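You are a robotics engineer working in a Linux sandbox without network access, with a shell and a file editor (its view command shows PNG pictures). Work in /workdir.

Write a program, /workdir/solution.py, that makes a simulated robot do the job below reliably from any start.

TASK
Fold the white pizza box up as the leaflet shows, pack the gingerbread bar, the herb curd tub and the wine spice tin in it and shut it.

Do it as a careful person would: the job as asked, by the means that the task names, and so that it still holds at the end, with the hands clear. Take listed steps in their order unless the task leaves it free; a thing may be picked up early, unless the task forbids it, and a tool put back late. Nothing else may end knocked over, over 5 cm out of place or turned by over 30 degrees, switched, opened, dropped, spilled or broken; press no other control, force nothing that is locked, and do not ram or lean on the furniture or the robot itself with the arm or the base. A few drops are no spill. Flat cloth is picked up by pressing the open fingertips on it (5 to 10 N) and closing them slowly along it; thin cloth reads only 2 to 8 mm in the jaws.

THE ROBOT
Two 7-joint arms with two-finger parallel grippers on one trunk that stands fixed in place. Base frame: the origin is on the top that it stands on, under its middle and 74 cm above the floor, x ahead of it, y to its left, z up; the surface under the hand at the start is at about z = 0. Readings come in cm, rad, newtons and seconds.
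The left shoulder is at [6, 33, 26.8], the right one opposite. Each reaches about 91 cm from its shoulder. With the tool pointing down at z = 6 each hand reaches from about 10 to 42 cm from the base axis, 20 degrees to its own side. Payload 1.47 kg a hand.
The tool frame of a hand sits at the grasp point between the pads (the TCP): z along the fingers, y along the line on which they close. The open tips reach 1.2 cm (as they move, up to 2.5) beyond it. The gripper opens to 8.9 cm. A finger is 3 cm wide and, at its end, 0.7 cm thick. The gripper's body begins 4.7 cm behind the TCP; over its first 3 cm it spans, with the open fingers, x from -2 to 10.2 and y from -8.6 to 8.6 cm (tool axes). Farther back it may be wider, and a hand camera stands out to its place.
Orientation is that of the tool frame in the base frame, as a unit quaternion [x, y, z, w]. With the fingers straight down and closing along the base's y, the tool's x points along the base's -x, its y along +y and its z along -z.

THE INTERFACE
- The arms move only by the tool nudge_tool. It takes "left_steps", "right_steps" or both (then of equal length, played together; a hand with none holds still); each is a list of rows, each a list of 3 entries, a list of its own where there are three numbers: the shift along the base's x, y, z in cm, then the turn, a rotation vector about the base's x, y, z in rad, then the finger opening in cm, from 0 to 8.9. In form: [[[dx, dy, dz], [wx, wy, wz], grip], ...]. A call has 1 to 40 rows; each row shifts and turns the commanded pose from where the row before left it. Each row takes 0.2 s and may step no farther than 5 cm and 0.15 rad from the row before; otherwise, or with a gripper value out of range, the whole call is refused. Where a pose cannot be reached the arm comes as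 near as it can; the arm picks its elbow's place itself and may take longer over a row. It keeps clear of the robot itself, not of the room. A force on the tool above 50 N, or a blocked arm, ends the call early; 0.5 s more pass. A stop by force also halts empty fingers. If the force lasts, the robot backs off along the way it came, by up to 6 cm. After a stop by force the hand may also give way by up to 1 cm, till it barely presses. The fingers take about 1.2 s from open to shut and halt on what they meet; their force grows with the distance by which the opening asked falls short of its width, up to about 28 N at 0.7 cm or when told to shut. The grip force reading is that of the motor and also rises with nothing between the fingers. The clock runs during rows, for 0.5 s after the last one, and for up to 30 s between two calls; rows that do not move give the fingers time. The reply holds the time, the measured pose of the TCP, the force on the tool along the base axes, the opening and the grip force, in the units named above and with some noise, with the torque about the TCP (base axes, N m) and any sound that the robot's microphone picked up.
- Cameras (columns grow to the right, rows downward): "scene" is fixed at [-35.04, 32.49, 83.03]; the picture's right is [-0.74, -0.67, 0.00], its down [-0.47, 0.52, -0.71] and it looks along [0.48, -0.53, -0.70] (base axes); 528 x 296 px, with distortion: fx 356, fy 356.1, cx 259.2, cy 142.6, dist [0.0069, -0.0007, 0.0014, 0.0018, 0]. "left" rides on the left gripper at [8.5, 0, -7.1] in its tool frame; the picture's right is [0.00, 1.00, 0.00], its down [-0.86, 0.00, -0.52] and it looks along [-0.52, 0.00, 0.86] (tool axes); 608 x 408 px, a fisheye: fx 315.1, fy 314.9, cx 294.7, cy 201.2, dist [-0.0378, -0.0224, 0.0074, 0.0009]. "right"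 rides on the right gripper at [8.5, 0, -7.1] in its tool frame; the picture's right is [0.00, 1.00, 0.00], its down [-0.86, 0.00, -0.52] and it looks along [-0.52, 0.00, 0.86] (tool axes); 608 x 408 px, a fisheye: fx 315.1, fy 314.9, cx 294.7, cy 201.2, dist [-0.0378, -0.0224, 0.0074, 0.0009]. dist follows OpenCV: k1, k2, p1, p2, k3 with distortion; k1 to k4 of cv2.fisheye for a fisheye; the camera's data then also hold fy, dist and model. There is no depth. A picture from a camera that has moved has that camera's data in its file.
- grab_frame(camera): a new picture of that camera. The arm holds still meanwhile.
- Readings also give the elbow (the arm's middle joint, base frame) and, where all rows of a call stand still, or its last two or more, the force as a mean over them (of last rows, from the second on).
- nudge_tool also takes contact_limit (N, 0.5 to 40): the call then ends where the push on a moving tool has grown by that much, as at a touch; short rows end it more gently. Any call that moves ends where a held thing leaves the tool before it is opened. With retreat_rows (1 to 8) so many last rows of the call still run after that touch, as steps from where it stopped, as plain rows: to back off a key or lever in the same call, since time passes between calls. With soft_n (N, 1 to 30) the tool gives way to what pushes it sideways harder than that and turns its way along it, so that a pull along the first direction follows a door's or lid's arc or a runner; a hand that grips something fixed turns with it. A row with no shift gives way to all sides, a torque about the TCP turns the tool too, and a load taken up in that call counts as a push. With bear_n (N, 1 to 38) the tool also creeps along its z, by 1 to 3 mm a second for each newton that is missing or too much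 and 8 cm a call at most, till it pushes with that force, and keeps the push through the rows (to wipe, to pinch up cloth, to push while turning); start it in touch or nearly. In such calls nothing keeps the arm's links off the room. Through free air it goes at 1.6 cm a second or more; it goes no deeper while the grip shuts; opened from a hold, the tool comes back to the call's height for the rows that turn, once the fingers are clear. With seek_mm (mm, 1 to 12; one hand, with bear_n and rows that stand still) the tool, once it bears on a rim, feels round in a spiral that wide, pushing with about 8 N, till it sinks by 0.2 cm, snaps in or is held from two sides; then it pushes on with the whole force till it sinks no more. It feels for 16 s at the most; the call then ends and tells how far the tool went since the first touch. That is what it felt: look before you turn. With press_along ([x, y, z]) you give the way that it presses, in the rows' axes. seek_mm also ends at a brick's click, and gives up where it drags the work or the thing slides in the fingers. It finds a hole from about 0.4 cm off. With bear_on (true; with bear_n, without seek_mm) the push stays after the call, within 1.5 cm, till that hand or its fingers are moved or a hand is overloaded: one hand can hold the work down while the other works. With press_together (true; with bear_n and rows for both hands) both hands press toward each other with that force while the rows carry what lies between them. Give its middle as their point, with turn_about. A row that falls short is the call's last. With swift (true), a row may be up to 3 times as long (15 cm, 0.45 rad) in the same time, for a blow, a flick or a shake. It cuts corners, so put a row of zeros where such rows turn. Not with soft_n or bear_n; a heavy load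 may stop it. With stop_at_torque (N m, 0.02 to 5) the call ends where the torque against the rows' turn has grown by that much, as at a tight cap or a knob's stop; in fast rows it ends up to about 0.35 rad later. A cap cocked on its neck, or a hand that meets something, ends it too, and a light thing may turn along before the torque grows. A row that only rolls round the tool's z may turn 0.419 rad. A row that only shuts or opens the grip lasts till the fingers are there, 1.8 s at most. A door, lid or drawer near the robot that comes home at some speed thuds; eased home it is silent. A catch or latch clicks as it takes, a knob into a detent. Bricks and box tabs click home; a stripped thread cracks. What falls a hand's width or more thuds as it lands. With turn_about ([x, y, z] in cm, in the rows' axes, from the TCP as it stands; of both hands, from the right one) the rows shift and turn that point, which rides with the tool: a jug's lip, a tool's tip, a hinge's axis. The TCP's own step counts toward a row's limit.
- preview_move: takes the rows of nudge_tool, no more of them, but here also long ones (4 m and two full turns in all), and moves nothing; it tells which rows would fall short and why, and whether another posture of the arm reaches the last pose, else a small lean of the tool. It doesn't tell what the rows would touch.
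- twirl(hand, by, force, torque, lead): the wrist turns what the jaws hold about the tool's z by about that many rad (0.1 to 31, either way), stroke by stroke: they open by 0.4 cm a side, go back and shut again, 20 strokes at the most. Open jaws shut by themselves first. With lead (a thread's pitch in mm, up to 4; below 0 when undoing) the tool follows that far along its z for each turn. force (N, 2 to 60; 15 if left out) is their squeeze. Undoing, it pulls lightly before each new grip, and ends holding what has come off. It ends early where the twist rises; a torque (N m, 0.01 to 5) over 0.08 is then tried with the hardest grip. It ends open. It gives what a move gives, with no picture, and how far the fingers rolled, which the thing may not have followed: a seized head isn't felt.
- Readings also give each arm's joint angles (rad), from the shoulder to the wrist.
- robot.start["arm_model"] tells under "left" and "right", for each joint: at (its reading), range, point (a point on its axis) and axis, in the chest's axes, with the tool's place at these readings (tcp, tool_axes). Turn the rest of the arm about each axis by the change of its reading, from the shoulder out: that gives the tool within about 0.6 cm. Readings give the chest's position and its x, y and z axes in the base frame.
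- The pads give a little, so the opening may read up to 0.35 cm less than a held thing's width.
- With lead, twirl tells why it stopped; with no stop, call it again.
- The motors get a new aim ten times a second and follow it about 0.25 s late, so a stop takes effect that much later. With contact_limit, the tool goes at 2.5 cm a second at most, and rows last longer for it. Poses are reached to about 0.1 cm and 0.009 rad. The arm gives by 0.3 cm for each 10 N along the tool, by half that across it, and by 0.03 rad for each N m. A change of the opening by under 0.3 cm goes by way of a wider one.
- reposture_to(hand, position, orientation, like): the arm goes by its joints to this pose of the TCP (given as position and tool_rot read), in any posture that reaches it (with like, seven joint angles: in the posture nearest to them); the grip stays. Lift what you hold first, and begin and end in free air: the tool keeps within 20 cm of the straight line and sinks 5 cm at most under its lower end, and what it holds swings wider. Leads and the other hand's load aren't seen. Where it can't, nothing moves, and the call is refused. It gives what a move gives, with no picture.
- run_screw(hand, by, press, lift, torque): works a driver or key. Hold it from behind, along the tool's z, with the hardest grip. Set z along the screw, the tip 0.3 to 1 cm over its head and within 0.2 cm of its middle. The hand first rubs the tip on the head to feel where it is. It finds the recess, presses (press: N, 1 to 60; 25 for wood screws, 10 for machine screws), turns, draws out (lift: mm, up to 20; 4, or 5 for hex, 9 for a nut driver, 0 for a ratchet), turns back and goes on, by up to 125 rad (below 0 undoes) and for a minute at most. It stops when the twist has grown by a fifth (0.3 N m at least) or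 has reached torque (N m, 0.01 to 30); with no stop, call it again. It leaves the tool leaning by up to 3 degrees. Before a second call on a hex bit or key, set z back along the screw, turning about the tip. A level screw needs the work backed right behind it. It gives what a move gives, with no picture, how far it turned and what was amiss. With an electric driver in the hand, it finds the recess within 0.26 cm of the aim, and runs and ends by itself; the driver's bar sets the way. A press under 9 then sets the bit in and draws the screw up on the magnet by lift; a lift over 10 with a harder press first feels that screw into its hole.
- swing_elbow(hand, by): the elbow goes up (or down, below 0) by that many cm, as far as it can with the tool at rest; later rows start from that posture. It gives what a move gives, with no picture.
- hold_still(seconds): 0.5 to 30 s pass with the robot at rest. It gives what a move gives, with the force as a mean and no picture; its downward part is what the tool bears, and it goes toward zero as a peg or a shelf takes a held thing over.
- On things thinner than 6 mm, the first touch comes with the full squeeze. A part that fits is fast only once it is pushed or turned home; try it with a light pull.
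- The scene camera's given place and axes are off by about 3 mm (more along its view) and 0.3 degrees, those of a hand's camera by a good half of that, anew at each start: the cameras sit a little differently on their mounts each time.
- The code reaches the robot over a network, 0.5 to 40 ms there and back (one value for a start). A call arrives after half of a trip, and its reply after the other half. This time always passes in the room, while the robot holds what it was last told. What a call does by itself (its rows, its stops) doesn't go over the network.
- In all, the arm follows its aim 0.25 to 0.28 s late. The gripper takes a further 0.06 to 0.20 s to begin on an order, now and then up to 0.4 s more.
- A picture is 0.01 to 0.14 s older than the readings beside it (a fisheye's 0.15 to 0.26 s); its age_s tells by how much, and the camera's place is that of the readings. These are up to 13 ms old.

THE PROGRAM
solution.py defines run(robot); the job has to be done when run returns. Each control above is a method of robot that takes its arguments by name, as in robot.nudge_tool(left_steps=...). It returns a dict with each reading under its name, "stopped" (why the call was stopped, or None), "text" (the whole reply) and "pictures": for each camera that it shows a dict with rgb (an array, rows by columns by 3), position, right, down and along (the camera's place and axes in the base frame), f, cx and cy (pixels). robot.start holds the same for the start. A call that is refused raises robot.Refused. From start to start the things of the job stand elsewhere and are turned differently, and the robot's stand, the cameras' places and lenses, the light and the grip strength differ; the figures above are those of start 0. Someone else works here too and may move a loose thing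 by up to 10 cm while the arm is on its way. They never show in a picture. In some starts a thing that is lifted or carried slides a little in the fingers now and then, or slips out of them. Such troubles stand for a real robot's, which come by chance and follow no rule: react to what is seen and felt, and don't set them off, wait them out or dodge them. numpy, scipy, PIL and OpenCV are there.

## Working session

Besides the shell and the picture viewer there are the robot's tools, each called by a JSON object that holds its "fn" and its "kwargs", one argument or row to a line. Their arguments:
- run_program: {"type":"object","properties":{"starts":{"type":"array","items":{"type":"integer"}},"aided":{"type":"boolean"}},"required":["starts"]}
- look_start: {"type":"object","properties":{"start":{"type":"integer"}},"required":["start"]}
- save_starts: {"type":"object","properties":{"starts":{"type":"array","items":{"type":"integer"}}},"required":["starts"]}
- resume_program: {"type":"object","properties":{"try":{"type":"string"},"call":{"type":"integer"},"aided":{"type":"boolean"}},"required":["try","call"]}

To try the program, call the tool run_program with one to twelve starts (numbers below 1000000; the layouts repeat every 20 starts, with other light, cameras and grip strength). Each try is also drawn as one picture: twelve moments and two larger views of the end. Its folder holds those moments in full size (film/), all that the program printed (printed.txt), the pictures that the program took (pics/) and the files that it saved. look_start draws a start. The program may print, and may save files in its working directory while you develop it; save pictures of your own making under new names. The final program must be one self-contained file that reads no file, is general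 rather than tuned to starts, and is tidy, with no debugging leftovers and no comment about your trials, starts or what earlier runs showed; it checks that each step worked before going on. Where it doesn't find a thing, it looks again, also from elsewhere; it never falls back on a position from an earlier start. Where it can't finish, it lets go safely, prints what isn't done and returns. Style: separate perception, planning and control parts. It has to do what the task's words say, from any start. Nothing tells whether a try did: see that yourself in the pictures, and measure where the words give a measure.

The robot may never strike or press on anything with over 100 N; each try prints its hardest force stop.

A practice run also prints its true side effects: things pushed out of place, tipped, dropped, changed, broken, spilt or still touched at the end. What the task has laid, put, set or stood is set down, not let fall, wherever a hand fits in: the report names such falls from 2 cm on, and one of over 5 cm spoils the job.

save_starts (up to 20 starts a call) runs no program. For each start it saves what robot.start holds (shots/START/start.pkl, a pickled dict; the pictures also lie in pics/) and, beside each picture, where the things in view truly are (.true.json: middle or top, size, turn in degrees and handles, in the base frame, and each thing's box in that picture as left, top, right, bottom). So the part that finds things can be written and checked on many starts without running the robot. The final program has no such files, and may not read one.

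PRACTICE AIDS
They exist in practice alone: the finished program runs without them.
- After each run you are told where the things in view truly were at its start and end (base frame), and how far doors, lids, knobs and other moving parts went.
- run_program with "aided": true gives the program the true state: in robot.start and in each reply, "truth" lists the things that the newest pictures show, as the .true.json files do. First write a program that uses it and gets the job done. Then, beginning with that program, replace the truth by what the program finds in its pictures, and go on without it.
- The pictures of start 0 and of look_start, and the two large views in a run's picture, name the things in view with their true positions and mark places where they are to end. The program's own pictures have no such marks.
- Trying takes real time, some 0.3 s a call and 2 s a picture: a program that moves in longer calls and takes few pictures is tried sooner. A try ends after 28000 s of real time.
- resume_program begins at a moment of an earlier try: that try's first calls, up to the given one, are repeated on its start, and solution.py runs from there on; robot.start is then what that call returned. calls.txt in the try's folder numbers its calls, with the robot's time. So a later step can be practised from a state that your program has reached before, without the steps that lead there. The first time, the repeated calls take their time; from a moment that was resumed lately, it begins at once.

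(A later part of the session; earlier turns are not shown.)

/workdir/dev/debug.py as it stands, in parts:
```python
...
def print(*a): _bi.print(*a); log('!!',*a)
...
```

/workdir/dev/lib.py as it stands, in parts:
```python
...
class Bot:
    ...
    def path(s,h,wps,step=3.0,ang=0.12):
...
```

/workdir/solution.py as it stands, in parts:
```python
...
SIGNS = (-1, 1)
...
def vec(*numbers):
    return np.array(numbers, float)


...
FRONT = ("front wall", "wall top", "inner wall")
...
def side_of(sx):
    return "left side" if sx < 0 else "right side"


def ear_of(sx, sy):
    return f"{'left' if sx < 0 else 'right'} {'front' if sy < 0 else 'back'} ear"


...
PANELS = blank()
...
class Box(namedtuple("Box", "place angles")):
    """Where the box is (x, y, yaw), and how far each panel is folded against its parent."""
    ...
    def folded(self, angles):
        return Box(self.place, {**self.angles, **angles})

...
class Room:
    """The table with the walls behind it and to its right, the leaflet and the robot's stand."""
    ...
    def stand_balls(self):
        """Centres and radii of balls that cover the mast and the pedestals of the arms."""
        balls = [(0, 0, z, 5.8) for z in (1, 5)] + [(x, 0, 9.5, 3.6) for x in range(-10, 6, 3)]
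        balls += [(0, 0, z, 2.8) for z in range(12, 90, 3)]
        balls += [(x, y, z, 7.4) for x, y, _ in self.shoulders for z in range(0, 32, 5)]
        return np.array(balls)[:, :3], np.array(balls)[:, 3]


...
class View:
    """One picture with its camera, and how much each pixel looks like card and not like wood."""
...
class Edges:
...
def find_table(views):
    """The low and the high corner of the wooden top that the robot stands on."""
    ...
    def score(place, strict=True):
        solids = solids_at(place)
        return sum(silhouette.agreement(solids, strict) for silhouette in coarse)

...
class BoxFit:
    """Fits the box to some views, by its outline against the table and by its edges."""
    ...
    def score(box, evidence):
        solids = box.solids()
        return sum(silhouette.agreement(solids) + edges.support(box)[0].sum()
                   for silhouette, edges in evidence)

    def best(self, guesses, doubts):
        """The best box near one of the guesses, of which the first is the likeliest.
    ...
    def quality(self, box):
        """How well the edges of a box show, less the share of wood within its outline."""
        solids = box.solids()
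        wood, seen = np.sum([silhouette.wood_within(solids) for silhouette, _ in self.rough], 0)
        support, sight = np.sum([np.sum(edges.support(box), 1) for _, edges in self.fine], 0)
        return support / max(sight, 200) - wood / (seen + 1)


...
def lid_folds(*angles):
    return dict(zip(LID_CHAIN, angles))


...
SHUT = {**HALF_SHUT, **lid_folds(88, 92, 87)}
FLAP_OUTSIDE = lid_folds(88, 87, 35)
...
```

View /workdir/tmp/a.png

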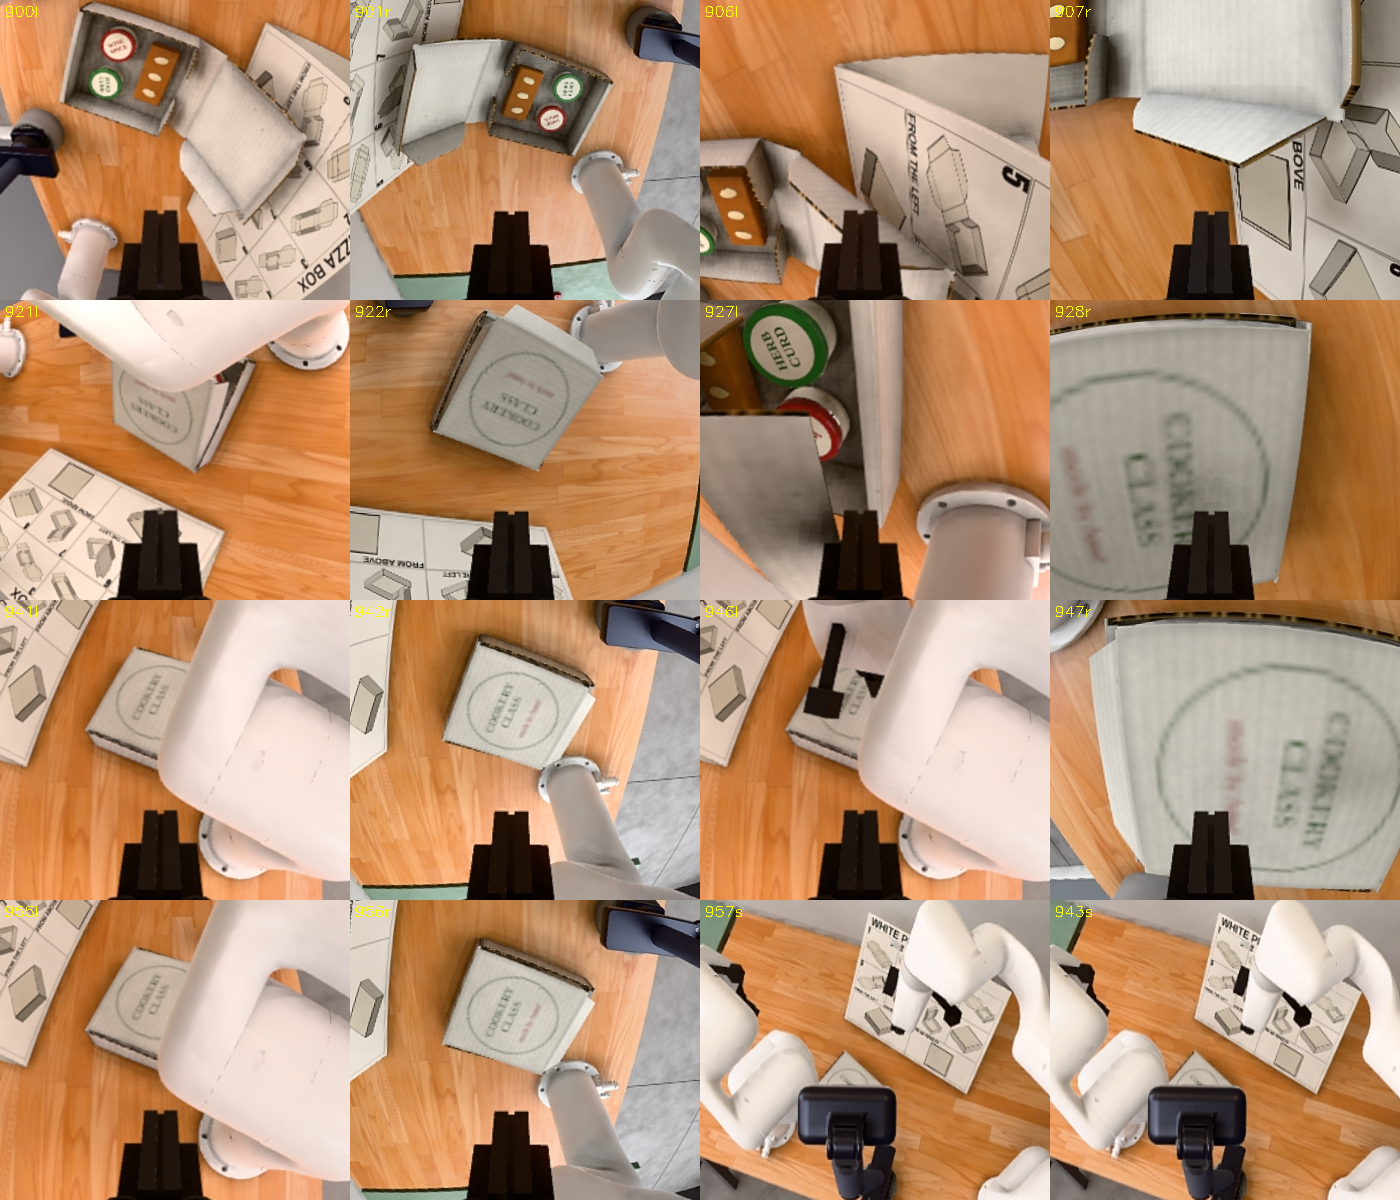

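```bash
cd /workdir && grep -n "^class \|^def " src/30_perception.py && sed -n '/^class View/,/^def find_table/p' src/30_perception.py | head -90 && sed -n '/^class BoxFit/,/^def find_good/p' src/30_perception.py | head -260
```

```text
7:class View:
61:class Silhouette:
105:class Edges:
127:def climb(score, start, steps, halvings):
140:def around(solids, margin):
146:def plane(low, high, height, pixels_per_cm):
152:def find_table(views):
163:def find_white_thing(views, room, solids_at, places, masked=()):
178:def find_leaflet(views, room):
190:def find_box(views, room, box, masked):
199:class BoxFit:
249:def measure_box(views, room, guesses, doubts, masked):
256:def good_pattern(good, yaw, pixels_per_cm):
271:def good_likeness(good, rgb, pattern):
285:def find_good(views, room, good, near=None, radius=np.inf, floor=0.0):
310:def shade(view, points, masked):
321:def find_tipped_bar(views, room, masked, near=0 * Z, radius=np.inf):
345:def shows_almonds(view, place):
class View:
    """One picture with its camera, and how much each pixel looks like card and not like wood."""

    def __init__(self, picture, balls):
        self.camera = picture
        self.eye = np.array(picture["position"], float)
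        self.axes = np.array([picture["right"], picture["down"], picture["along"]], float)
        self.rgb = np.asarray(picture["rgb"], np.float32)
        self.open = ~self._covered(*balls)
        self.cardness = self._cardness(self.open & (self.rgb.max(-1) > 45))

    def _cardness(self, usable):
        """+1 for card and -1 for wood, which is far redder than blue, and 0 for unknown."""
        red, blue = self.rgb[..., 0], self.rgb[..., 2]
        warmth = (red - blue) / (red + 1)
        card = np.median(np.r_[warmth[usable & (warmth < 0.33) & (red > 120)], 0.15])
        excess = red - blue - card * red
        wood = np.median(np.r_[excess[usable & (warmth > card + 0.25) & (excess > 20)], 80])
        return np.float32(usable * np.clip((0.47 - excess / wood) / 0.2, -1, 1))

    def pixels(self, points):
        x, y, z = np.moveaxis((points - self.eye) @ self.axes.T, -1, 0)
        k = self.camera["dist"]
        if self.camera["model"] == "fisheye":
            radius = np.hypot(x, y) + 1e-9
            angle = np.minimum(np.arctan2(radius, z), 1.5)
            scale = angle * np.polyval([*k[3::-1], 1], angle ** 2) / radius
            u, v = x * scale, y * scale
        else:
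            u, v = (np.clip(part / np.maximum(z, 1e-3), -2, 2) for part in (x, y))
            square = u * u + v * v
            scale = np.polyval([k[4], k[1], k[0], 1], square)
            u, v = (u * scale + 2 * k[2] * u * v + k[3] * (square + 2 * u * u),
                    v * scale + 2 * k[3] * u * v + k[2] * (square + 2 * v * v))
        return np.stack([self.camera["f"] * u + self.camera["cx"],
                         self.camera["fy"] * v + self.camera["cy"]], -1).astype(np.float32)

    def sample(self, image, points):
        """The values of an image of this view at a grid of points in the room."""
        return cv2.remap(image, self.pixels(points), None, cv2.INTER_LINEAR)

    def _covered(self, centres, radii):
        """The pixels in which one of these balls is seen."""
        mask = np.zeros(self.rgb.shape[:2], np.uint8)
        circle = np.array([heading(angle) for angle in range(0, 360, 20)])
        for centre, radius in zip(centres, radii):
            ray = centre - self.eye
            if length(ray) > 1.1 * radius and unit(ray) @ self.axes[2] > 0.1:
                spread = np.tan(np.arcsin(radius / length(ray)))
                rim = (spread * circle + Z) @ pointing(ray, self.axes[0]).T
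                cv2.fillPoly(mask, [np.int32(self.pixels(self.eye + rim))], 1)
        return mask > 0


class Silhouette:
    """A view redrawn as a pinhole picture of a region, to weigh outlines of white things in it.

    Only pixels with the table behind them count, and none that show one of the masked solids.
    """

    def __init__(self, view, room, region, pixels_per_cm, masked=()):
        middle = region.mean(0)
        self.eye, self.axes = view.eye, pointing(middle - view.eye, view.axes[0])
        self.focus = pixels_per_cm * length(middle - view.eye)
        self.area = pixels_per_cm ** -2
        self.corner = np.zeros(2)
        spots = np.clip(self._pixels(region), -1.5 * self.focus, 1.5 * self.focus)
        self.corner = spots.min(0)
        u, v = np.meshgrid(*(np.arange(a, b) for a, b in zip(self.corner, spots.max(0))))
        rays = np.stack([u, v, np.full_like(u, self.focus)], -1) @ self.axes.T
        ground = view.eye + rays * (view.eye[2] / np.maximum(-rays[..., 2:], 1e-3))
        self.weights = view.sample(view.cardness, view.eye + rays) * room.on_top(ground, 0.7)
        self.weights[cv2.dilate(self._drawn(masked), None, iterations=int(pixels_per_cm / 2)) > 0] = 0
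        self.strict_weights = np.minimum(self.weights, 5 * self.weights)

    def _pixels(self, points):
        local = (points - self.eye) @ self.axes
        return self.focus * local[:, :2] / np.maximum(local[:, 2:], 1) - self.corner

    def _drawn(self, solids):
        mask = np.zeros(self.weights.shape, np.uint8)
        for corners in solids:
            hull = cv2.convexHull(np.int32(np.round(8 * self._pixels(corners))))
            cv2.fillConvexPoly(mask, hull, 1, shift=3)
        return mask

    def agreement(self, solids, strict=False):
        """The area of card, less that of wood, within the outline of these solids (cm^2)."""
        mask = self._drawn(solids)
        weights = self.strict_weights if strict else self.weights
class BoxFit:
    """Fits the box to some views, by its outline against the table and by its edges."""

    def __init__(self, views, room, guesses, masked):
        region = around([solid for guess in guesses for solid in guess.solids()], 6)
        self.rough, self.fine = (
            [(Silhouette(view, room, region, pixels_per_cm, masked), Edges(view, blur, masked)) for view in views]
            for pixels_per_cm, blur in ((4, 3), (8, 1.5)))

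    @staticmethod
    def score(box, evidence):
        solids = box.solids()
        return sum(silhouette.agreement(solids) + edges.support(box)[0].sum()
                   for silhouette, edges in evidence)

    def best(self, guesses, doubts):
        """The best box near one of the guesses, of which the first is the likeliest.

        Doubts name the angles that are fitted, each with the spread expected about its guess.
        """
        names, spreads = list(doubts), np.array(list(doubts.values()), float)
        axes = np.eye(3 + len(names))
        steps = list(axes * np.r_[0.8, 0.8, 2, np.minimum(spreads, 10)])
        steps += [8 * (axes[3 + names.index(PANELS[name].parent)] - axes[3 + index])
                  for index, name in enumerate(names) if PANELS[name].parent in names]

        def box_at(values, guess):
            return Box(values[:3], {**guess.angles, **dict(zip(names, values[3:]))})

        def fitted(guess):
            expected = np.array([guess.angles[name] for name in names])

            def score(evidence, values):
                surprise = np.log1p(((values[3:] - expected) / spreads) ** 2).sum() + 2 * (guess is not guesses[0])
                return self.score(box_at(values, guess), evidence) - 2 * surprise

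            values, _ = climb(partial(score, self.rough), np.r_[guess.place, expected], np.array(steps), 1)
            values, value = climb(partial(score, self.fine), values, np.array(steps) / 4, 1)
            return value, box_at(values, guess)

        return max(map(fitted, guesses), key=lambda result: result[0])[1]

    def quality(self, box):
        """How well the edges of a box show, less the share of wood within its outline."""
        solids = box.solids()
        wood, seen = np.sum([silhouette.wood_within(solids) for silhouette, _ in self.rough], 0)
        support, sight = np.sum([np.sum(edges.support(box), 1) for _, edges in self.fine], 0)
        return support / max(sight, 200) - wood / (seen + 1)


def measure_box(views, room, guesses, doubts, masked):
    """The box that shows near one of the guesses, or None."""
    fit = BoxFit(views, room, guesses, masked)
    box = fit.best(guesses, doubts)
    return box if fit.quality(box) > 0.13 else None


def good_pattern(good, yaw, pixels_per_cm):
    """Averaging kernels for a good's top: for its coloured parts, and for its pale ones."""
    span = np.arange(-int(5.5 * pixels_per_cm), int(5.5 * pixels_per_cm) + 1) / pixels_per_cm
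    x, y = np.meshgrid(span, span)
    u, v = x * cos(yaw) + y * sin(yaw), y * cos(yaw) - x * sin(yaw)
    if good is BAR:
        almonds = np.array([np.hypot((u - at) / 0.55, v / 1.0) for at in (-3, 0, 3)])
        parts = [(almonds.min(0) > 1.4) & (np.abs(u) < 4.7) & (np.abs(v) < 1.9)], almonds < 1
    else:
        radius = np.hypot(u, v)
        rim = (radius > good.width / 2 - 0.6) & (radius < good.width / 2)
        parts = [rim & (s * w > 0) for s in SIGNS for w in (u, v)], [(radius > 1.1) & (radius < 1.9)]
    return [[np.float32(part / part.sum()) for part in kind] for kind in parts]


def good_likeness(good, rgb, pattern):
    """For each pixel of a top view, how much the good's top seems to be centred there.

    The bar is brown with three pale almonds. The others are pale with a green or a crimson rim.
    """
    pale = np.min([cv2.filter2D(rgb[..., 2], -1, mark) for mark in pattern[1]], 0) + 10
    red, green, blue = np.moveaxis([cv2.filter2D(rgb, -1, part) + 10 for part in pattern[0]], -1, 0)
    contrast = (pale - blue) / (pale + blue)
    if good is BAR:
        return (contrast * ((green > 0.45 * red) & (green < 0.72 * red) & (blue < 0.5 * red)))[0]
    tint = (red + blue - 2 * green) / (red + green + blue) * (1 if good is TIN else -1.5)
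    return np.minimum(1.5 * contrast, 2.5 * tint).min(0)


def find_good(views, room, good, near=None, radius=np.inf, floor=0.0):
```

```bash
cd /workdir && sed -n '/^class Box/,/^class Room/p' src/20_world_model.py | head -170; sed -n '/^def sliding_casts/,$p' src/40_motions.py; sed -n '/^class FlapFinger/,/^class /p;/^class LidFinger/,/^class /p' src/40_motions.py; cat runs/088_start336/pics/985_right.json; ls dev
```

```text
class Box(namedtuple("Box", "place angles")):
    """Where the box is (x, y, yaw), and how far each panel is folded against its parent."""

    @property
    def frame(self):
        return on_table(self.place)

    @property
    def corners(self):
        """Some points that span the box, in the base frame."""
        return np.concatenate([solid[::4] for solid in self.solids()])

    @property
    def stance(self):
        return tuple(self.angles[name] for name in LID_CHAIN)

    @property
    def ajar(self):
        return 180 - sum(self.stance[:2])

    def to_base(self, place):
        return self.place + spin(Z, self.place[2]) @ place

    def from_base(self, place):
        return (place - self.place) @ spin(Z, self.place[2])

    def height_of(self, name):
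        """How high the underside of a panel reaches."""
        corners = np.concatenate([corners[::2] for each, corners in SLABS if each == name])
        return apply(self.panel_frames()[name], corners)[:, 2].max()

    @property
    def locked(self):
        return sum(map(self.angles.get, FRONT)) > 245

    def settled(self):
        """Squares the folds that others hold in place.

        The front wall in its slots holds the sides, and a steep flap under a shut lid is inside.
        """
        if not self.locked:
            return self
        held = [name for sx in SIGNS for name in (side_of(sx), ear_of(sx, -1))]
        if self.ajar < 5 and self.angles["flap"] > 55:
            held.append("flap")
        return self.folded({**dict.fromkeys(held, 90), **dict(zip(FRONT, (90, 82, 97)))})

    def folded(self, angles):
        return Box(self.place, {**self.angles, **angles})

    def panel_frames(self):
        """For each panel, the pose that takes it from the flat blank into the box frame."""
        frames = {None: np.eye(4)}
        for name, panel in PANELS.items():
            frames[name] = frames[panel.parent]
            if self.angles[name]:
                frames[name] = frames[name] @ turn_about(panel.hinge + CARD / 2 * Z,
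                                                         FOLD_AXES[name], self.angles[name])
        return frames

    def solids(self):
        """The corners of each convex piece of card, in the base frame."""
        frame, frames = self.frame, self.panel_frames()
        return [apply(frame @ frames[name], corners) for name, corners in SLABS]

    def outline(self):
        """Points along the edges of all panels, in the box frame."""
        frames, points = self.panel_frames(), []
        for name, corners in SLABS:
            ring = apply(frames[name], corners[::2])
            for a, b in zip(ring, np.roll(ring, -1, 0)):
                points += stages(a, b, int(length(b - a) / 4) + 1)
        return np.unique(np.round(points, 1), axis=0)

    def edges_from(self, eye):
        """The ends of the pieces of all edges in the base frame, and whether an eye sees each."""
        frames = self.frame @ np.array([frame for name, frame in self.panel_frames().items() if name])
        ends = np.concatenate([apply(frame, EDGES[name]) for name, frame in zip(PANELS, frames)], 1)
        local = apply(np.linalg.inv(frames), np.vstack([eye, ends.mean(0)])) - CARD / 2 * Z
        eyes, points = local[:, :1], local[:, 1:]
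        share = points[..., 2:] / (points - eyes + 1e-9)[..., 2:]
        crossing = (points + share * (eyes - points))[..., :2]
        hidden = (share > 0.008) & (share < 1) & (crossing > BOUNDS[:, :1] + 0.1) & (crossing < BOUNDS[:, 1:] - 0.1)
        return ends, ~hidden.all(-1).any(0)

    def gap(self, points, ignored=()):
        """The distance of points in the box frame from the nearest panel that is off the table."""
        frames, gaps = self.panel_frames(), [np.full(points.shape[:-1], 99.0)]
        for name, corners in SLABS:
            if name not in ignored and apply(frames[name], corners)[:, 2].max() > 1:
                local = apply(np.linalg.inv(frames[name]), points)
                gaps.append(length(local - np.clip(local, corners.min(0), corners.max(0))))
        return np.min(gaps, 0)


Good = namedtuple("Good", "name length width height grasp_height berth")

BAR = Good("gingerbread bar", 10.0, 4.5, 2.0, 0.5, (0, 4.7, 0))
TUB = Good("herb curd tub", 5.5, 5.5, 2.5, 0.8, (3.3, -2.3, 0))
TIN = Good("wine spice tin", 5.3, 5.3, 2.2, 0.7, (-3.3, -2.3, 0))
GOODS = (BAR, TUB, TIN)


def good_balls(good, place):
    """Centres and radii of balls that cover a good at a place."""
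    ends = np.linspace(-1, 1, 3)[:, None] * (good.length - good.width) / 2
    return apply(on_table(place), ends * X + good.height / 2 * Z), np.full(3, good.width / 2 + 0.2)


def good_rim(good):
    """Points round the underside of a good, in its own frame."""
    if good is BAR:
        return grid(np.linspace(-0.5, 0.5, 5) * good.length, (-good.width / 2, good.width / 2), [0])
    return np.array([heading(angle) for angle in range(0, 360, 45)]) * good.width / 2


def cylinder_gap(points, centre, radius, top):
    out = np.hypot(points[..., 0] - centre[0], points[..., 1] - centre[1]) - radius
    return np.hypot(np.maximum(out, 0), np.maximum(points[..., 2] - top, 0)) + np.minimum(
        np.maximum(out, points[..., 2] - top), 0)


class Room:
def sliding_casts(box, turn):
    """The box is slid by a side that stands, or else by pressing on it; one hand can't turn it so."""
    standing = [sx for sx in SIGNS if abs(box.angles[side_of(sx)] - 90) < 15]
    if standing:
        return either_hand([SideGrip(sx, y, s * Y) for sx in standing for y in (0, -4, 4) for s in SIGNS])
    sides = [10.5 * sx for sx in SIGNS if box.angles[side_of(sx)] < 5]
    spots = [*itertools.product((-5, 5), (-16, -11, -4, 4, 11, 20)), *itertools.product(sides, (-11, -5, 0, 6))]
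    presses = {spot: holders([spot]) for spot in spots}
    casts = [cast for a, b in itertools.combinations(spots, 2) if 11 <= abs(a[1] - b[1]) <= 24
             for cast in either_way(presses[a], presses[b])]
    if abs(turn) < 8:
        casts += either_hand([Press(x, y, camera, cost=2 + abs(turn) / 2) for x in (-5, 0, 5) for y in (-4, 4)
                              for camera in (X, -X, Y, -Y)])
    return casts


class Task(namedtuple("Task", "name next_step done")):
    """A line of the leaflet: next_step(box) gives what is to do for it, until done(box)."""


def fold_task(name, next_step, least):
    return Task(f"folding the {name}", next_step, lambda box: box.angles[name] >= least)


FOLDING = [*(fold_task(side_of(sx), partial(side_step, sx), 84) for sx in SIGNS),
           *(fold_task(ear_of(sx, sy), partial(ear_step, sx, sy), 65) for sy in SIGNS for sx in SIGNS),
           Task("rolling the front wall", front_step, lambda box: box.locked),
           fold_task("back wall", lid_step, 27),
           fold_task("flap", flap_step, 42),
           *(fold_task(wing_of(sx), partial(wing_step, sx), 48) for sx in SIGNS)]
CLOSING = [Task("tucking the lid in", closing_step, tucked),
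           Task("pressing the lid shut", closing_step, lambda box: box.ajar < 5)]


def foreseen(box, tasks):
    """The steps that these tasks will take if all goes well, each with the box as it finds it."""
    steps = []
    for task in tasks:
        while not task.done(box):
            steps.append((task.next_step(box), box))
            box = box.folded(steps[-1][0].outcomes[0])
    return steps
class LidFinger(Motion):
    """Closed fingers that press the lid down."""

    touches = [*LID_CHAIN, wing_of(-1), wing_of(1)]

    def __init__(self, camera, lean, ajar, along):
        self.rotation = down(camera, 12 * Y + lean * X)
        self.ajar, self.along, self.cost = ajar, along, abs(lean) / 20
        self.keys = [self.at(ajar, 5), self.at(4), self.at(8, 7)]

    def at(self, ajar, off=0.0):
        lift = PAD_HALF_WIDTH * abs(self.rotation[2, 0]) * Z
        return finger_corner(closing_lid_point(ajar, self.along, off) + lift, self.rotation, -Y)


class FlapFinger(Motion):
class FlapFinger(Motion):
    """Closed fingers that fold the flap under the lid and guide it behind the front wall."""

    touches = ["lid", "flap", *FRONT]

    def __init__(self, camera, lean, ajar):
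        self.rotation = down(camera, -20 * Y + lean * X)
        self.ajar, self.cost = ajar, abs(lean) / 20
        self.lowest = 6.15 + 1.2 * abs(sin(lean))
        self.keys = [self.at(ajar, 20, 4), self.at(ajar), self.at(8), self.at(8).shifted(7 * Z - 5 * Y)]

    def at(self, ajar, droop=102, off=0.0):
        """The way on the flap as it droops by an angle; it keeps above the front wall."""
        edge = closing_lid_point(ajar, LID)
        reach = min(2.9, (edge[2] - self.lowest) / sin(droop))
        point = edge + reach * slope(180 + droop) + (0.15 + off) * slope(90 + droop)
        return finger_corner(point, self.rotation, Y)


def grasp_on(good, pitch):
    """The way that grips a good, in the good's frame, leaning by pitch toward the camera."""
    height = max(good.grasp_height, 0.3 + PAD_HALF_WIDTH * abs(sin(pitch)))
    point = height * Z + (height - good.height / 2) * np.tan(np.radians(pitch)) * X
    return tip_at(point, down(X, pitch * X), good.width)


class Topple(Motion):
{"position": [22.13, -7.37, 45.03], "right": [-0.993, -0.002, 0.118], "down": [0.0749, 0.7623, 0.6428], "along": [-0.0913, 0.6472, -0.7568], "f": 315.1, "cx": 294.7, "cy": 201.2, "fy": 314.9, "dist": [-0.0378, -0.0224, 0.0074, 0.0009], "model": "fisheye", "age_s": 0.257}base0.py
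build.py
c.sh
crops.py
debug.py
ds.py
e.py
evb.py
evf.py
evg.py
f.sh
l.sh
layouts.py
lg.sh
lib.py
m.sh
mk.sh
mock.py
mont.py
ov.py
per1.py
pic.py
plan1.py
prim.py
rd.py
sab.py
show.py
viz.py
where.py
```

```bash
cd /workdir && cat dev/lib.py | head -60; sed -n 100,140p src/30_perception.py; sed -n 1,75p src/20_world_model.py; sed -n '/^class Room/,/^class World/p' src/20_world_model.py; ls runs | tail -62 | tr '\n' ' '
```

```text
import numpy as np, cv2, pickle, json, time
from scipy.spatial.transform import Rotation as Rot, Slerp
np.set_printoptions(precision=2,suppress=True,linewidth=200)
import builtins
_log=open('log.txt','w'); _all=open('all.txt','w')
def print(*a,**k): builtins.print(*a,**k,file=_log,flush=True)
rad=np.radians; deg=np.degrees
HANDS=('left','right')
def V(*a): return np.array(a,float)
def unit(a): a=np.asarray(a,float); return a/np.linalg.norm(a)
def tool(z, x):
    z=unit(z); x=np.array(x,float); x=unit(x-z*(x@z))
    return Rot.from_matrix(np.column_stack([x,np.cross(z,x),z]))
def rv(axis,a): return Rot.from_rotvec(unit(axis)*rad(a))
def rodr(a,t):
    K=np.array([[0,-a[2],a[1]],[a[2],0,-a[0]],[-a[1],a[0],0]])
    return np.eye(3)+np.sin(t)*K+(1-np.cos(t))*K@K
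class Arm:
    def __init__(s,m,chest):
        s.at=np.array(m['at']); s.rng=np.array(m['range']); s.pt=np.array(m['point'])+chest
        s.ax=np.array([unit(a) for a in m['axis']]); s.tcp=np.array(m['tcp'])+chest; s.R0=Rot.from_matrix(np.array(m['tool_axes']).T).as_matrix()
    def fk(s,q):
        R=np.eye(3); t=np.zeros(3); P=[];A=[]
        for i in range(7):
            P.append(R@s.pt[i]+t); A.append(R@s.ax[i])
            Q=rodr(s.ax[i],q[i]-s.at[i]); t=t+R@(s.pt[i]-Q@s.pt[i]); R=R@Q
        return R@s.tcp+t,R@s.R0,np.array(P),np.array(A)
    def ik(s,p,R,q,ref=None,it=60):
        q=np.array(q,float); Rm=R.as_matrix()
        for k in range(it):
            t,M,P,A=s.fk(q)
            e=np.r_[(p-t)/30,Rot.from_matrix(Rm@M.T).as_rotvec()]
            J=np.vstack([np.cross(A,t-P).T/30,A.T])
            Ji=J.T@np.linalg.inv(J@J.T+1e-4*np.eye(6))
            dq=Ji@e
            if ref is not None and k<it-8:
                g=np.zeros(7); g[2]=-q[2]*.6; g[4]=-q[4]*.1
                dq+=(np.eye(7)-Ji@J)@g
            dq*=min(1,.4/np.abs(dq).max()) if np.abs(dq).max()>0 else 1
            q=np.clip(q+dq,s.rng[:,0]+.03,s.rng[:,1]-.03)
            if ref is None and np.abs(e).max()<1e-4: break
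        return q,np.abs(e).max()
    def natural(s,p,R):
        w=p-24*R.apply([0,0,1])-s.pt[0]; az=np.arctan2(w[1],w[0]); x=R.apply([1,0,0])
        j7=(np.arctan2(x[1],x[0])-az+np.pi)%(2*np.pi)-np.pi
        best=None
        for d in (0,2*np.pi*-np.sign(j7)):
            q0=V(az*s.ax[0][2],0,0,1.0,0,1.0,np.clip((j7+d)*s.s7,-3,3))
            q,e=s.ik(p,R,q0,ref=1)
            c=e*100+abs(q[2])
            if best is None or c<best[0]: best=(c,q,e)
            if e<1e-3 and abs(q[2])<.2: break
        return best[1:]
class Bot:
    def __init__(s,robot):
        s.r=robot; s.last=robot.start; s.T={}; s.n=0; s.B=Rot.identity(); s.o=V(0,0,0)
        s.grip={h:min(8.9,max(0,robot.start[h+'_width'])) for h in HANDS}
        am=robot.start.get('arm_model') or ARM_MODEL
        s.arm={h:Arm(am[h],V(0,0,26.8)) for h in HANDS}
        for a in s.arm.values():
        """The share of the visible outline of these solids that shows wood."""
        inside = self.weights[self._drawn(solids) > 0]
        return (inside < -0.5).sum(), (np.abs(inside) > 0.5).sum()


class Edges:
    """The edges in a view, but for those on masked solids, to weigh the box's edges against."""

    def __init__(self, view, blur, masked=()):
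        self.view = view
        hidden = np.uint8(~view.open)
        for corners in masked:
            cv2.fillConvexPoly(hidden, cv2.convexHull(np.int32(view.pixels(corners))), 1)
        logs = np.log(cv2.GaussianBlur(view.rgb, (0, 0), 0.7) + 15)
        slopes = (cv2.Sobel(logs, -1, 1, 0) + 1j * cv2.Sobel(logs, -1, 0, 1)) / 8
        doubled = (slopes ** 2).mean(-1) / ((np.abs(slopes) ** 2).mean(-1) + 0.06 ** 2) * (hidden == 0)
        self.field = cv2.GaussianBlur(np.float32(np.dstack([doubled.real, doubled.imag, hidden == 0])), (0, 0), blur)

    def support(self, box):
        """For each piece of the box's edges, how well an edge shows there, and whether it is in sight."""
        ends, seen = box.edges_from(self.view.eye)
        pixels = self.view.pixels(ends)
        real, imag, usable = cv2.remap(self.field, pixels.mean(0)[None], None, cv2.INTER_LINEAR)[0].T
        run = (pixels[1] - pixels[0]) @ (1, 1j)
        return seen * ((1j * imag - real) * run ** 2).real / (np.abs(run) ** 2 + 1), seen * usable


def climb(score, start, steps, halvings):
    """A pattern search for a peak of score, along the given steps and ever shorter ones."""
    best, value = np.array(start, float), score(np.array(start, float))
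    for halving in range(halvings + 1):
        moved = True
        while moved:
            moved = False
            for step in np.concatenate([steps, -steps]) / 2 ** halving:
                while (trial := score(best + step)) > value:
                    best, value, moved = best + step, trial, True
    return best, value


def around(solids, margin):


# ======================================================================================
# Models: the box, the goods and the room
# ======================================================================================

CARD = 0.3
WALL = 4.85
LID = 16.25
SIDE_X = 8.1
EAR_Y = 8.35
END_Y = 8.65
WING_X = 7.75

FRONT = ("front wall", "wall top", "inner wall")
LID_CHAIN = ("back wall", "lid", "flap")

Panel = namedtuple("Panel", "parent hinge outward outlines")


def side_of(sx):
    return "left side" if sx < 0 else "right side"


def ear_of(sx, sy):
    return f"{'left' if sx < 0 else 'right'} {'front' if sy < 0 else 'back'} ear"


def wing_of(sx):
    return "left wing" if sx < 0 else "right wing"


def blank():
    """The panels of the flat blank, parents first, each made of convex outlines."""
    def strip(y0, half0, y1, half1):
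        return [(-half0, y0), (half0, y0), (half1, y1), (-half1, y1)]

    def mirrored(outline, sx, sy=1):
        return [(sx * x, sy * y) for x, y in outline]

    side = [(SIDE_X, -EAR_Y), (12.95, -EAR_Y), (12.95, EAR_Y), (SIDE_X, EAR_Y)]
    ears = {sy: [(8.4, EAR_Y), (12.8, EAR_Y), (12.8, end - 2), (11.8, end), (8.4, end)]
            for sy, end in ((-1, 14.4), (1, 13.8))}
    tab = [(2.6, -18.8), (6.2, -18.8), (5.9, -19.1), (2.9, -19.1)]
    wing = [(WING_X, 13.9), (9.6, 15), (10.9, 16.7), (11.7, 18.8), (11.7, 27.7), (WING_X, 29.05)]
    panels = {
        "base": Panel(None, 0 * Y, Y, [strip(-END_Y, 8.15, END_Y, 8.15)]),
        "front wall": Panel("base", -END_Y * Y, -Y, [strip(-END_Y, 8.3, -13.5, 8.3)]),
        "wall top": Panel("front wall", -13.5 * Y, -Y, [strip(-13.5, 8.3, -14.2, 7.8)]),
        "inner wall": Panel("wall top", -14.2 * Y, -Y,
                            [strip(-14.2, 7.8, -18.8, 7.5), tab, mirrored(tab, -1)]),
        "back wall": Panel("base", END_Y * Y, Y, [strip(END_Y, 8.2, 13.5, 8.2)]),
        "lid": Panel("back wall", 13.5 * Y, Y, [strip(13.5, WING_X, 29.75, WING_X)]),
        "flap": Panel("lid", 29.75 * Y, Y, [strip(29.75, 7.25, 33.8, 6.05)])}
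    for sx in SIGNS:
        panels[side_of(sx)] = Panel("base", sx * SIDE_X * X, sx * X, [mirrored(side, sx)])
        panels[wing_of(sx)] = Panel("lid", sx * WING_X * X, sx * X, [mirrored(wing, sx)])
        for sy in SIGNS:
            panels[ear_of(sx, sy)] = Panel(side_of(sx), sy * EAR_Y * Y, sy * Y, [mirrored(ears[sy], sx, sy)])
    return panels


PANELS = blank()
SLABS = [(name, np.array([(x, y, z) for x, y in outline for z in (0, CARD)]))
         for name, panel in PANELS.items() for outline in panel.outlines]


def edge_pieces(panel):
    """Both ends of pieces of about 1 cm along the edges of a panel, but for its own hinge."""
    ring, pieces = np.array([(x, y, CARD / 2) for x, y in panel.outlines[0]]), []
    for a, b in zip(ring, np.roll(ring, -1, 0)):
        if panel.parent is None or np.abs((np.array([a, b]) - panel.hinge) @ panel.outward).max() > 0.1:
            marks = np.linspace(a, b, round(length(b - a)) + 1)
            pieces += zip(marks, marks[1:])
    return np.swapaxes(pieces, 0, 1)
class Room:
    """The table with the walls behind it and to its right, the leaflet and the robot's stand."""

    LEAFLET_HALF_WIDTH = 21.0
    LEAFLET_PROFILE = ((3.85, 26.5), (-9.65, 0), (9.65, 0))

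    def __init__(self, shoulders):
        self.shoulders = shoulders
        self.table = None
        self.leaflet = None

    def edge_gap(self, points):
        """How far within the table's edges points are."""
        low, high = self.table
        return np.minimum(points[..., :2] - low, high - points[..., :2]).min(-1)

    def on_top(self, points, margin=0.0):
        return self.edge_gap(points) > margin

    @classmethod
    def leaflet_sheets(cls, place):
        """The corners of the leaflet's printed face and of the foot that it stands on."""
        edges = [[(s * cls.LEAFLET_HALF_WIDTH, y, z) for s in SIGNS] for y, z in cls.LEAFLET_PROFILE]
        return [apply(on_table(place), np.array(a + b)) for a, b in zip(edges, edges[1:])]

    def leaflet_gap(self, points):
        """The distance from the leaflet; until that is found, from wherever it may stand."""
        (ridge, top), (front, _), (rear, _) = self.LEAFLET_PROFILE
        above = points[..., 2] - top
        if self.leaflet is None:
            return np.maximum(above, self.table[1][0] / 3 - points[..., 0])
        local = apply(np.linalg.inv(on_table(self.leaflet)), points)
        face = (local - front * Y) @ unit(vec(0, -top, ridge - front))
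        across = np.maximum(np.maximum(face, above), local[..., 1] - rear)
        beside = np.abs(local[..., 0]) - self.LEAFLET_HALF_WIDTH
        return np.where((across > 0) & (beside > 0), np.hypot(across, beside),
                        np.maximum(across, beside))

    def wall_gap(self, points):
        low, high = self.table
        return np.minimum(high[0] - points[..., 0], points[..., 1] - low[1])

    @staticmethod
    def mast_gap(points):
        bracket = length(points - np.clip(points, (-13, -2.7, 7), (7, 2.7, 11.8)))
        return np.minimum(bracket, np.minimum(cylinder_gap(points, (0, 0), 4.8, 7),
                                              cylinder_gap(points, (0, 0), 2.2, 150)))

    def pedestal_gap(self, points):
        return np.minimum(*(cylinder_gap(points, shoulder, 6.5, shoulder[2] + 5)
                            for shoulder in self.shoulders))

    def stand_balls(self):
        """Centres and radii of balls that cover the mast and the pedestals of the arms."""
        balls = [(0, 0, z, 5.8) for z in (1, 5)] + [(x, 0, 9.5, 3.6) for x in range(-10, 6, 3)]
        balls += [(0, 0, z, 2.8) for z in range(12, 90, 3)]
        balls += [(x, y, z, 7.4) for x, y, _ in self.shoulders for z in range(0, 32, 5)]
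        return np.array(balls)[:, :3], np.array(balls)[:, 3]


class World:
073_start117 073_start118 074_start104 074_start107 074_start113 074_start115 074_start117 074_start118 074_start28 074_start37 075_start107 076_start118 077_start118 078_start200 078_start201 078_start203 078_start204 078_start205 078_start209 078_start211 078_start213 078_start215 078_start217 078_start218 078_start219 079_start203 079_start215 079_start217 079_start223 079_start237 079_start243 080_start203 081_start203 082_start203 083_start203 084_start203 085_start203 086_start302 086_start303 086_start306 086_start307 086_start308 086_start310 086_start312 086_start314 086_start315 086_start316 086_start317 086_start319 087_start316 088_start320 088_start321 088_start324 088_start325 088_start329 088_start331 088_start333 088_start335 088_start336 088_start338 088_start356 088_start376 
```

```bash
cd /workdir && cat > tmp/fl.py <<'EOF'
import sys,glob,json,cv2,numpy as np,time
sys.path.insert(0,'/workdir')
exec(open('/workdir/solution.py').read())
np.set_printoptions(precision=1,suppress=True,linewidth=200)
def load(f):
    d=json.load(open(f[:-4]+'.json')); d['rgb']=cv2.imread(f)[...,::-1].copy(); return d
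def snaps(run):
    fs=[f for f in sorted(glob.glob(run+'/pics/*.png'),key=lambda f:int(f.split('/')[-1].split('_')[0]))]
    return fs
def mkroom(run):
    room=Room([vec(6,33,26.8),vec(6,-33,26.8)])
    return room
def views(fs,room):
    return [View(load(f),room.stand_balls()) for f in fs]
FULL={**dict.fromkeys(PANELS,0.0),**{n:90 for sx in SIGNS for n in (side_of(sx),ear_of(sx,-1),ear_of(sx,1))},**dict(zip(FRONT,(90,82,97))),**SHUT}
if __name__=='__main__':
    run=glob.glob('/workdir/runs/088_start336')[0]
    fs=snaps(run); room=mkroom(run)
    room.table=find_table(views(fs[:3],room)); print(room.table)
    for sel in (fs[-9:-6],fs[-3:]):
        vs=views(sel,room)[1:]
        box=Box(vec(17,14.7,247),FULL)
        fit=BoxFit(vs,room,[box],[])
        for fl in (35,45,60,75,87):
            for lid in (87,92):
                b=fit.best([box.folded({'flap':fl,'lid':lid})],{})
                print(fl,lid,b.place,round(fit.score(b,fit.fine),1))
        for outs,d in (([lid_folds(88, 85, 91), lid_folds(86, 80, 88), lid_folds(87, 72, 62), lid_folds(45, 30)],lid_folds(4,6,8)),([SHUT,lid_folds(88,85,91),FLAP_OUTSIDE],lid_folds(4,6))):
            b=fit.best([box.folded(o) for o in outs],d); print('fit',b.place,np.array(b.stance),fit.quality(b))
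EOF
time python3 tmp/fl.py
```

```text
(array([ -7., -51.]), array([63., 68.]))
35 87 [ 17.2  14.5 247.5] 570.4
35 92 [ 17.2  14.7 247.2] 569.1
45 87 [ 17.1  14.5 247.5] 566.1
45 92 [ 17.2  14.5 247. ] 560.3
60 87 [ 17.1  14.5 247.5] 551.6
60 92 [ 17.2  14.6 247.5] 549.6
75 87 [ 17.1  14.5 247.5] 543.4
75 92 [ 17.2  14.6 247.2] 544.1
87 87 [ 17.1  14.5 247.5] 543.0
87 92 [ 17.2  14.6 247.2] 544.5
fit [ 17.1  14.6 246.2] [87. 91. 30.] 0.26101252387497625
fit [ 17.1  14.7 246. ] [87. 91. 35.] 0.2540769957412077
35 87 [ 17.2  14.5 247.5] 568.0
35 92 [ 17.2  14.7 247.5] 568.5
45 87 [ 17.1  14.5 247.5] 567.3
45 92 [ 17.4  14.6 246.8] 556.4
60 87 [ 17.1  14.5 247.5] 552.3
60 92 [ 17.2  14.7 247.5] 548.8
75 87 [ 17.1  14.5 247.5] 543.9
75 92 [ 17.4  14.6 246.8] 539.1
87 87 [ 17.1  14.5 247.5] 543.6
87 92 [ 17.4  14.6 246.8] 539.6
fit [ 17.2  14.7 246.2] [87.5 91.5 29. ] 0.2616501003775228
fit [ 17.1  14.7 246. ] [87. 91. 35.] 0.26018497321530343
real	0m10.472s
user	0m10.273s
sys	0m0.126s
```

```bash
cd /workdir && sed -n 1,175p src/10_robot_model.py; sed -n '/def balls/,/def /p;/def overlook/,/^    def [a-z_]*(self/p' src/60_control.py | head -70; sed -n '/def overlook/,/^    def [a-z]/p' src/50_planner.py | head -60; ls shots | tr '\n' ' '; cat tmp/t20.py | head -20
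```

```text
# ======================================================================================
# Models: the robot
# ======================================================================================

class Way(namedtuple("Way", "pose grip")):
    """A pose of the tool with a finger opening."""

    def carried(self, frame):
        return Way(frame @ self.pose, self.grip)

    def shifted(self, offset):
        return self.carried(shift(offset))

    def backed(self, distance):
        return self.shifted(-distance * self.pose[:3, 2])

    def at_height(self, height):
        return self.shifted((height - self.pose[2, 3]) * Z)

    def opened(self, grip):
        return Way(self.pose, grip)


PAD_HALF_WIDTH = 1.5
FINGER_THICKNESS = 0.7
CAMERA_MOUNT = (8.5, 0, -7.1)


def finger_length(grip):
    """How far the fingertips reach beyond the TCP at this opening."""
    return float(np.interp(grip, (0, 2, 4, 6, 7.5, 8.9), (2.44, 2.52, 2.43, 2.1, 1.72, 1.23)))


def tip_at(point, rotation, grip=0.0, across=0.0, along=0.0):
    """The way that puts a point of the fingertips, given in tool x and y, on a point."""
    return Way(pose(rotation, point - rotation @ (across, along, finger_length(grip))), grip)


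def viewing(eye, target, top):
    """The way that puts the hand camera at eye, with a target a little above its picture's middle."""
    along = unit(target - eye)
    top = unit(top - along * (top @ along))
    rotation = pointing(cos(18) * along + sin(18) * top, top)
    return Way(pose(rotation, eye - rotation @ CAMERA_MOUNT), 0.0)


def in_picture(tool, points):
    """For each point, whether it is in the hand camera's picture and clear of the fingers."""
    x, y, z = np.moveaxis(apply(np.linalg.inv(tool), points) - CAMERA_MOUNT, -1, 0)
    return (np.abs(np.degrees(np.arctan2(x, z)) + 17) < 20) & (np.abs(y) < 1.1 * np.hypot(x, z))


def hand_balls(grip):
    """Centres (tool frame) and radii of balls that fill the hand, for one opening or a list."""
    if np.ndim(grip):
        return np.array([hand_balls(each)[0] for each in grip]), hand_balls(0)[1]
    gap, tip = grip / 2, finger_length(grip)
    paired = [(-0.9, gap + 0.35, tip - 0.55, 0.6), (0.9, gap + 0.35, tip - 0.55, 0.6),
              (0, gap + 0.3, -0.4, 1.5), (0, 2.0 + 0.8 * gap, -2.6, 1.3),
              (0, 4.1 + 0.74 * gap, -4.3, 1.3), (0.5, 2.2, -7.8, 3.2), (0.5, 2.0, -12.5, 3.5)]
    single = [(0, 0, -18, 4.2), (0, 0, -23.5, 4.4), (0, -4.3, -17, 1.4), (-4.2, 0, -10, 2.3),
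              (8.9, 0, -8.3, 2.4), (5.5, 0, -10.5, 1.8)]
    balls = np.array([(x, s * y, z, r) for x, y, z, r in paired for s in SIGNS] + single)
    return balls[:, :3], balls[:, 3]


class Arm:
    """The kinematics of one arm, for arrays of poses or of joint angles."""

    UPPER = vec(5.25, 0, 29.3)
    FOREARM = vec(-7.75, 0, 34.25)
    WRIST_OFFSET = 7.6
    TOOL_LENGTH = 24.68
    TOOL_AT_ZERO = np.diag([-1.0, -1.0, 1.0])
    RADII = vec(4.8, 4.0, 4.0, 5.0, 5.0, 5.5, 6.0, 6.0, 6.5, 6.5, 7.0)
    BEHIND_FINGERS, BEFORE_ELBOW, WRIST = slice(6, None), slice(26), 23

    def __init__(self, model, chest):
        self.shoulder = chest + model["point"][0]
        self.sense = np.sign(model["axis"][0][2])

    def solve(self, tool):
        """Joint angles with the elbow above the shoulder's line, and whether they reach."""
        z = tool[..., :3, 2]
        flange = tool[..., :3, 3] - self.TOOL_LENGTH * z - self.shoulder
        upper, fore = length(self.UPPER), length(self.FOREARM)
        upper_skew = np.arctan2(self.UPPER[0], self.UPPER[2])
        fore_skew = np.arctan2(-self.FOREARM[0], self.FOREARM[2])
        wrist = flange - self.WRIST_OFFSET * unit(flange * (1, 1, 0))
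        for _ in range(6):
            reach = np.hypot(wrist[..., 0], wrist[..., 1])
            cosine = (length(wrist) ** 2 - upper ** 2 - fore ** 2) / (2 * upper * fore)
            bend = np.arccos(np.clip(cosine, -1, 1))
            q2 = (np.arctan2(reach, wrist[..., 2]) - upper_skew
                  - np.arctan2(fore * np.sin(bend), upper + fore * np.cos(bend)))
            q4 = bend + upper_skew + fore_skew
            azimuth = np.arctan2(wrist[..., 1], wrist[..., 0])
            axis = np.stack([np.sin(q2 + q4) * np.cos(azimuth), np.sin(q2 + q4) * np.sin(azimuth),
                             np.cos(q2 + q4)], -1)
            last = wrist
            wrist = flange - self.WRIST_OFFSET * unit(axis - z * (axis * z).sum(-1)[..., None])
        forearm = spin(Z, np.degrees(azimuth)) @ spin(Y, np.degrees(q2 + q4))
        m = np.swapaxes(forearm, -1, -2) @ tool[..., :3, :3] @ self.TOOL_AT_ZERO
        q5 = np.arctan2(m[..., 1, 2], m[..., 0, 2])
        q6 = np.arccos(np.clip(m[..., 2, 2], -1, 1))
        q7 = np.arctan2(m[..., 2, 1], -m[..., 2, 0])
        s = self.sense
        joints = np.stack([s * azimuth, q2, 0 * q2, q4, s * q5, q6, s * q7], -1)
        return joints, (np.abs(cosine) < 0.97) & (length(wrist - last) < 0.5)

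    def links(self, joints):
        """The centres of the balls that fill the arm, and the tool's pose."""
        q = np.degrees(joints)
        roll = self.sense * Z
        upper = spin(roll, q[..., 0]) @ spin(Y, q[..., 1]) @ spin(roll, q[..., 2])
        fore = upper @ spin(Y, q[..., 3])
        hand = fore @ spin(roll, q[..., 4]) @ spin(Y, q[..., 5])
        elbow = self.shoulder + upper @ self.UPPER
        wrist = elbow + fore @ self.FOREARM
        flange = wrist - self.WRIST_OFFSET * hand[..., 0]
        bulge = 6 * self.sense * Y
        centres = [flange, wrist - hand @ bulge - fore @ (8 * Z), wrist - hand @ bulge, wrist,
                   wrist - fore @ (14 * Z), wrist - fore @ (24 * Z),
                   elbow + fore @ (vec(-7, 0, 4) - 0.7 * bulge), elbow - upper @ bulge, elbow,
                   self.shoulder + upper @ (17 * Z), self.shoulder + upper @ (bulge + 2 * Z)]
        tool = pose(hand @ spin(roll, q[..., 6]) @ self.TOOL_AT_ZERO,
                    flange + self.TOOL_LENGTH * hand[..., 2])
        return np.stack(centres, -2), tool

    def balls(self, joints, grip):
        """Centres and radii of the balls of the hand and the arm, from the fingers to the shoulder."""
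        centres, tool = self.links(joints)
        hand, radii = hand_balls(grip)
        return np.concatenate([apply(tool, hand), centres], -2), np.r_[radii, self.RADII]
    def balls(self, hand):
        return self.arms[hand].balls(self.hands.joints(hand), self.hands.width(hand))

    def posture(self, hand, way):
    def overlook(self, points):
        """Both hands go where they see some points from their own sides."""
        first = "left" if points[:, 1].mean() < 0 else "right"
        goal = self.viewpoint(first, points, [])
        eye = apply(goal.pose, np.array([CAMERA_MOUNT]))
        second = other(first)
        self.go_both({first: goal, second: self.viewpoint(second, points, [self.posture(first, goal)], eye)})

    def raise_hands(self):
0 1 10 11 12 13 14 15 16 17 18 19 2 3 4 5 6 7 8 9 import sys,glob,time,pickle; sys.path.insert(0,'dev')
exec(compile(''.join(open(f).read() for f in sorted(glob.glob('src/*.py'))),'solution.py','exec'))
from layouts import L
np.set_printoptions(precision=1,suppress=True,linewidth=200)
src=open('dev/plan1.py').read(); exec(src[src.index('def desc'):src.index('def main')])
T,d=L(16)
arms={h:Arm(d['arm_model'][h],vec(0,0,26.8)) for h in HANDS}
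w=World(Room([a.shoulder for a in arms.values()]))
pl=lambda n:vec(*T[n]['centre'][:2],T[n]['yaw']%360)
w.room.table=find_table([View(p,(np.zeros((1,3))-99,vec(1))) for p in d['pictures'].values()]); w.room.leaflet=pl('leaflet')
print(w.room.leaflet,w.room.table,[a.shoulder for a in arms.values()])
A=dict.fromkeys(PANELS,85.0); A["base"]=0; A.update({side_of(1):90,side_of(-1):90,**front_folds(90,82,97),**lid_folds(30.7,16.5,58),wing_of(1):64,wing_of(-1):64})
w.loose={}; w.packed={g:vec(*g.berth[:2],0) for g in GOODS}
```

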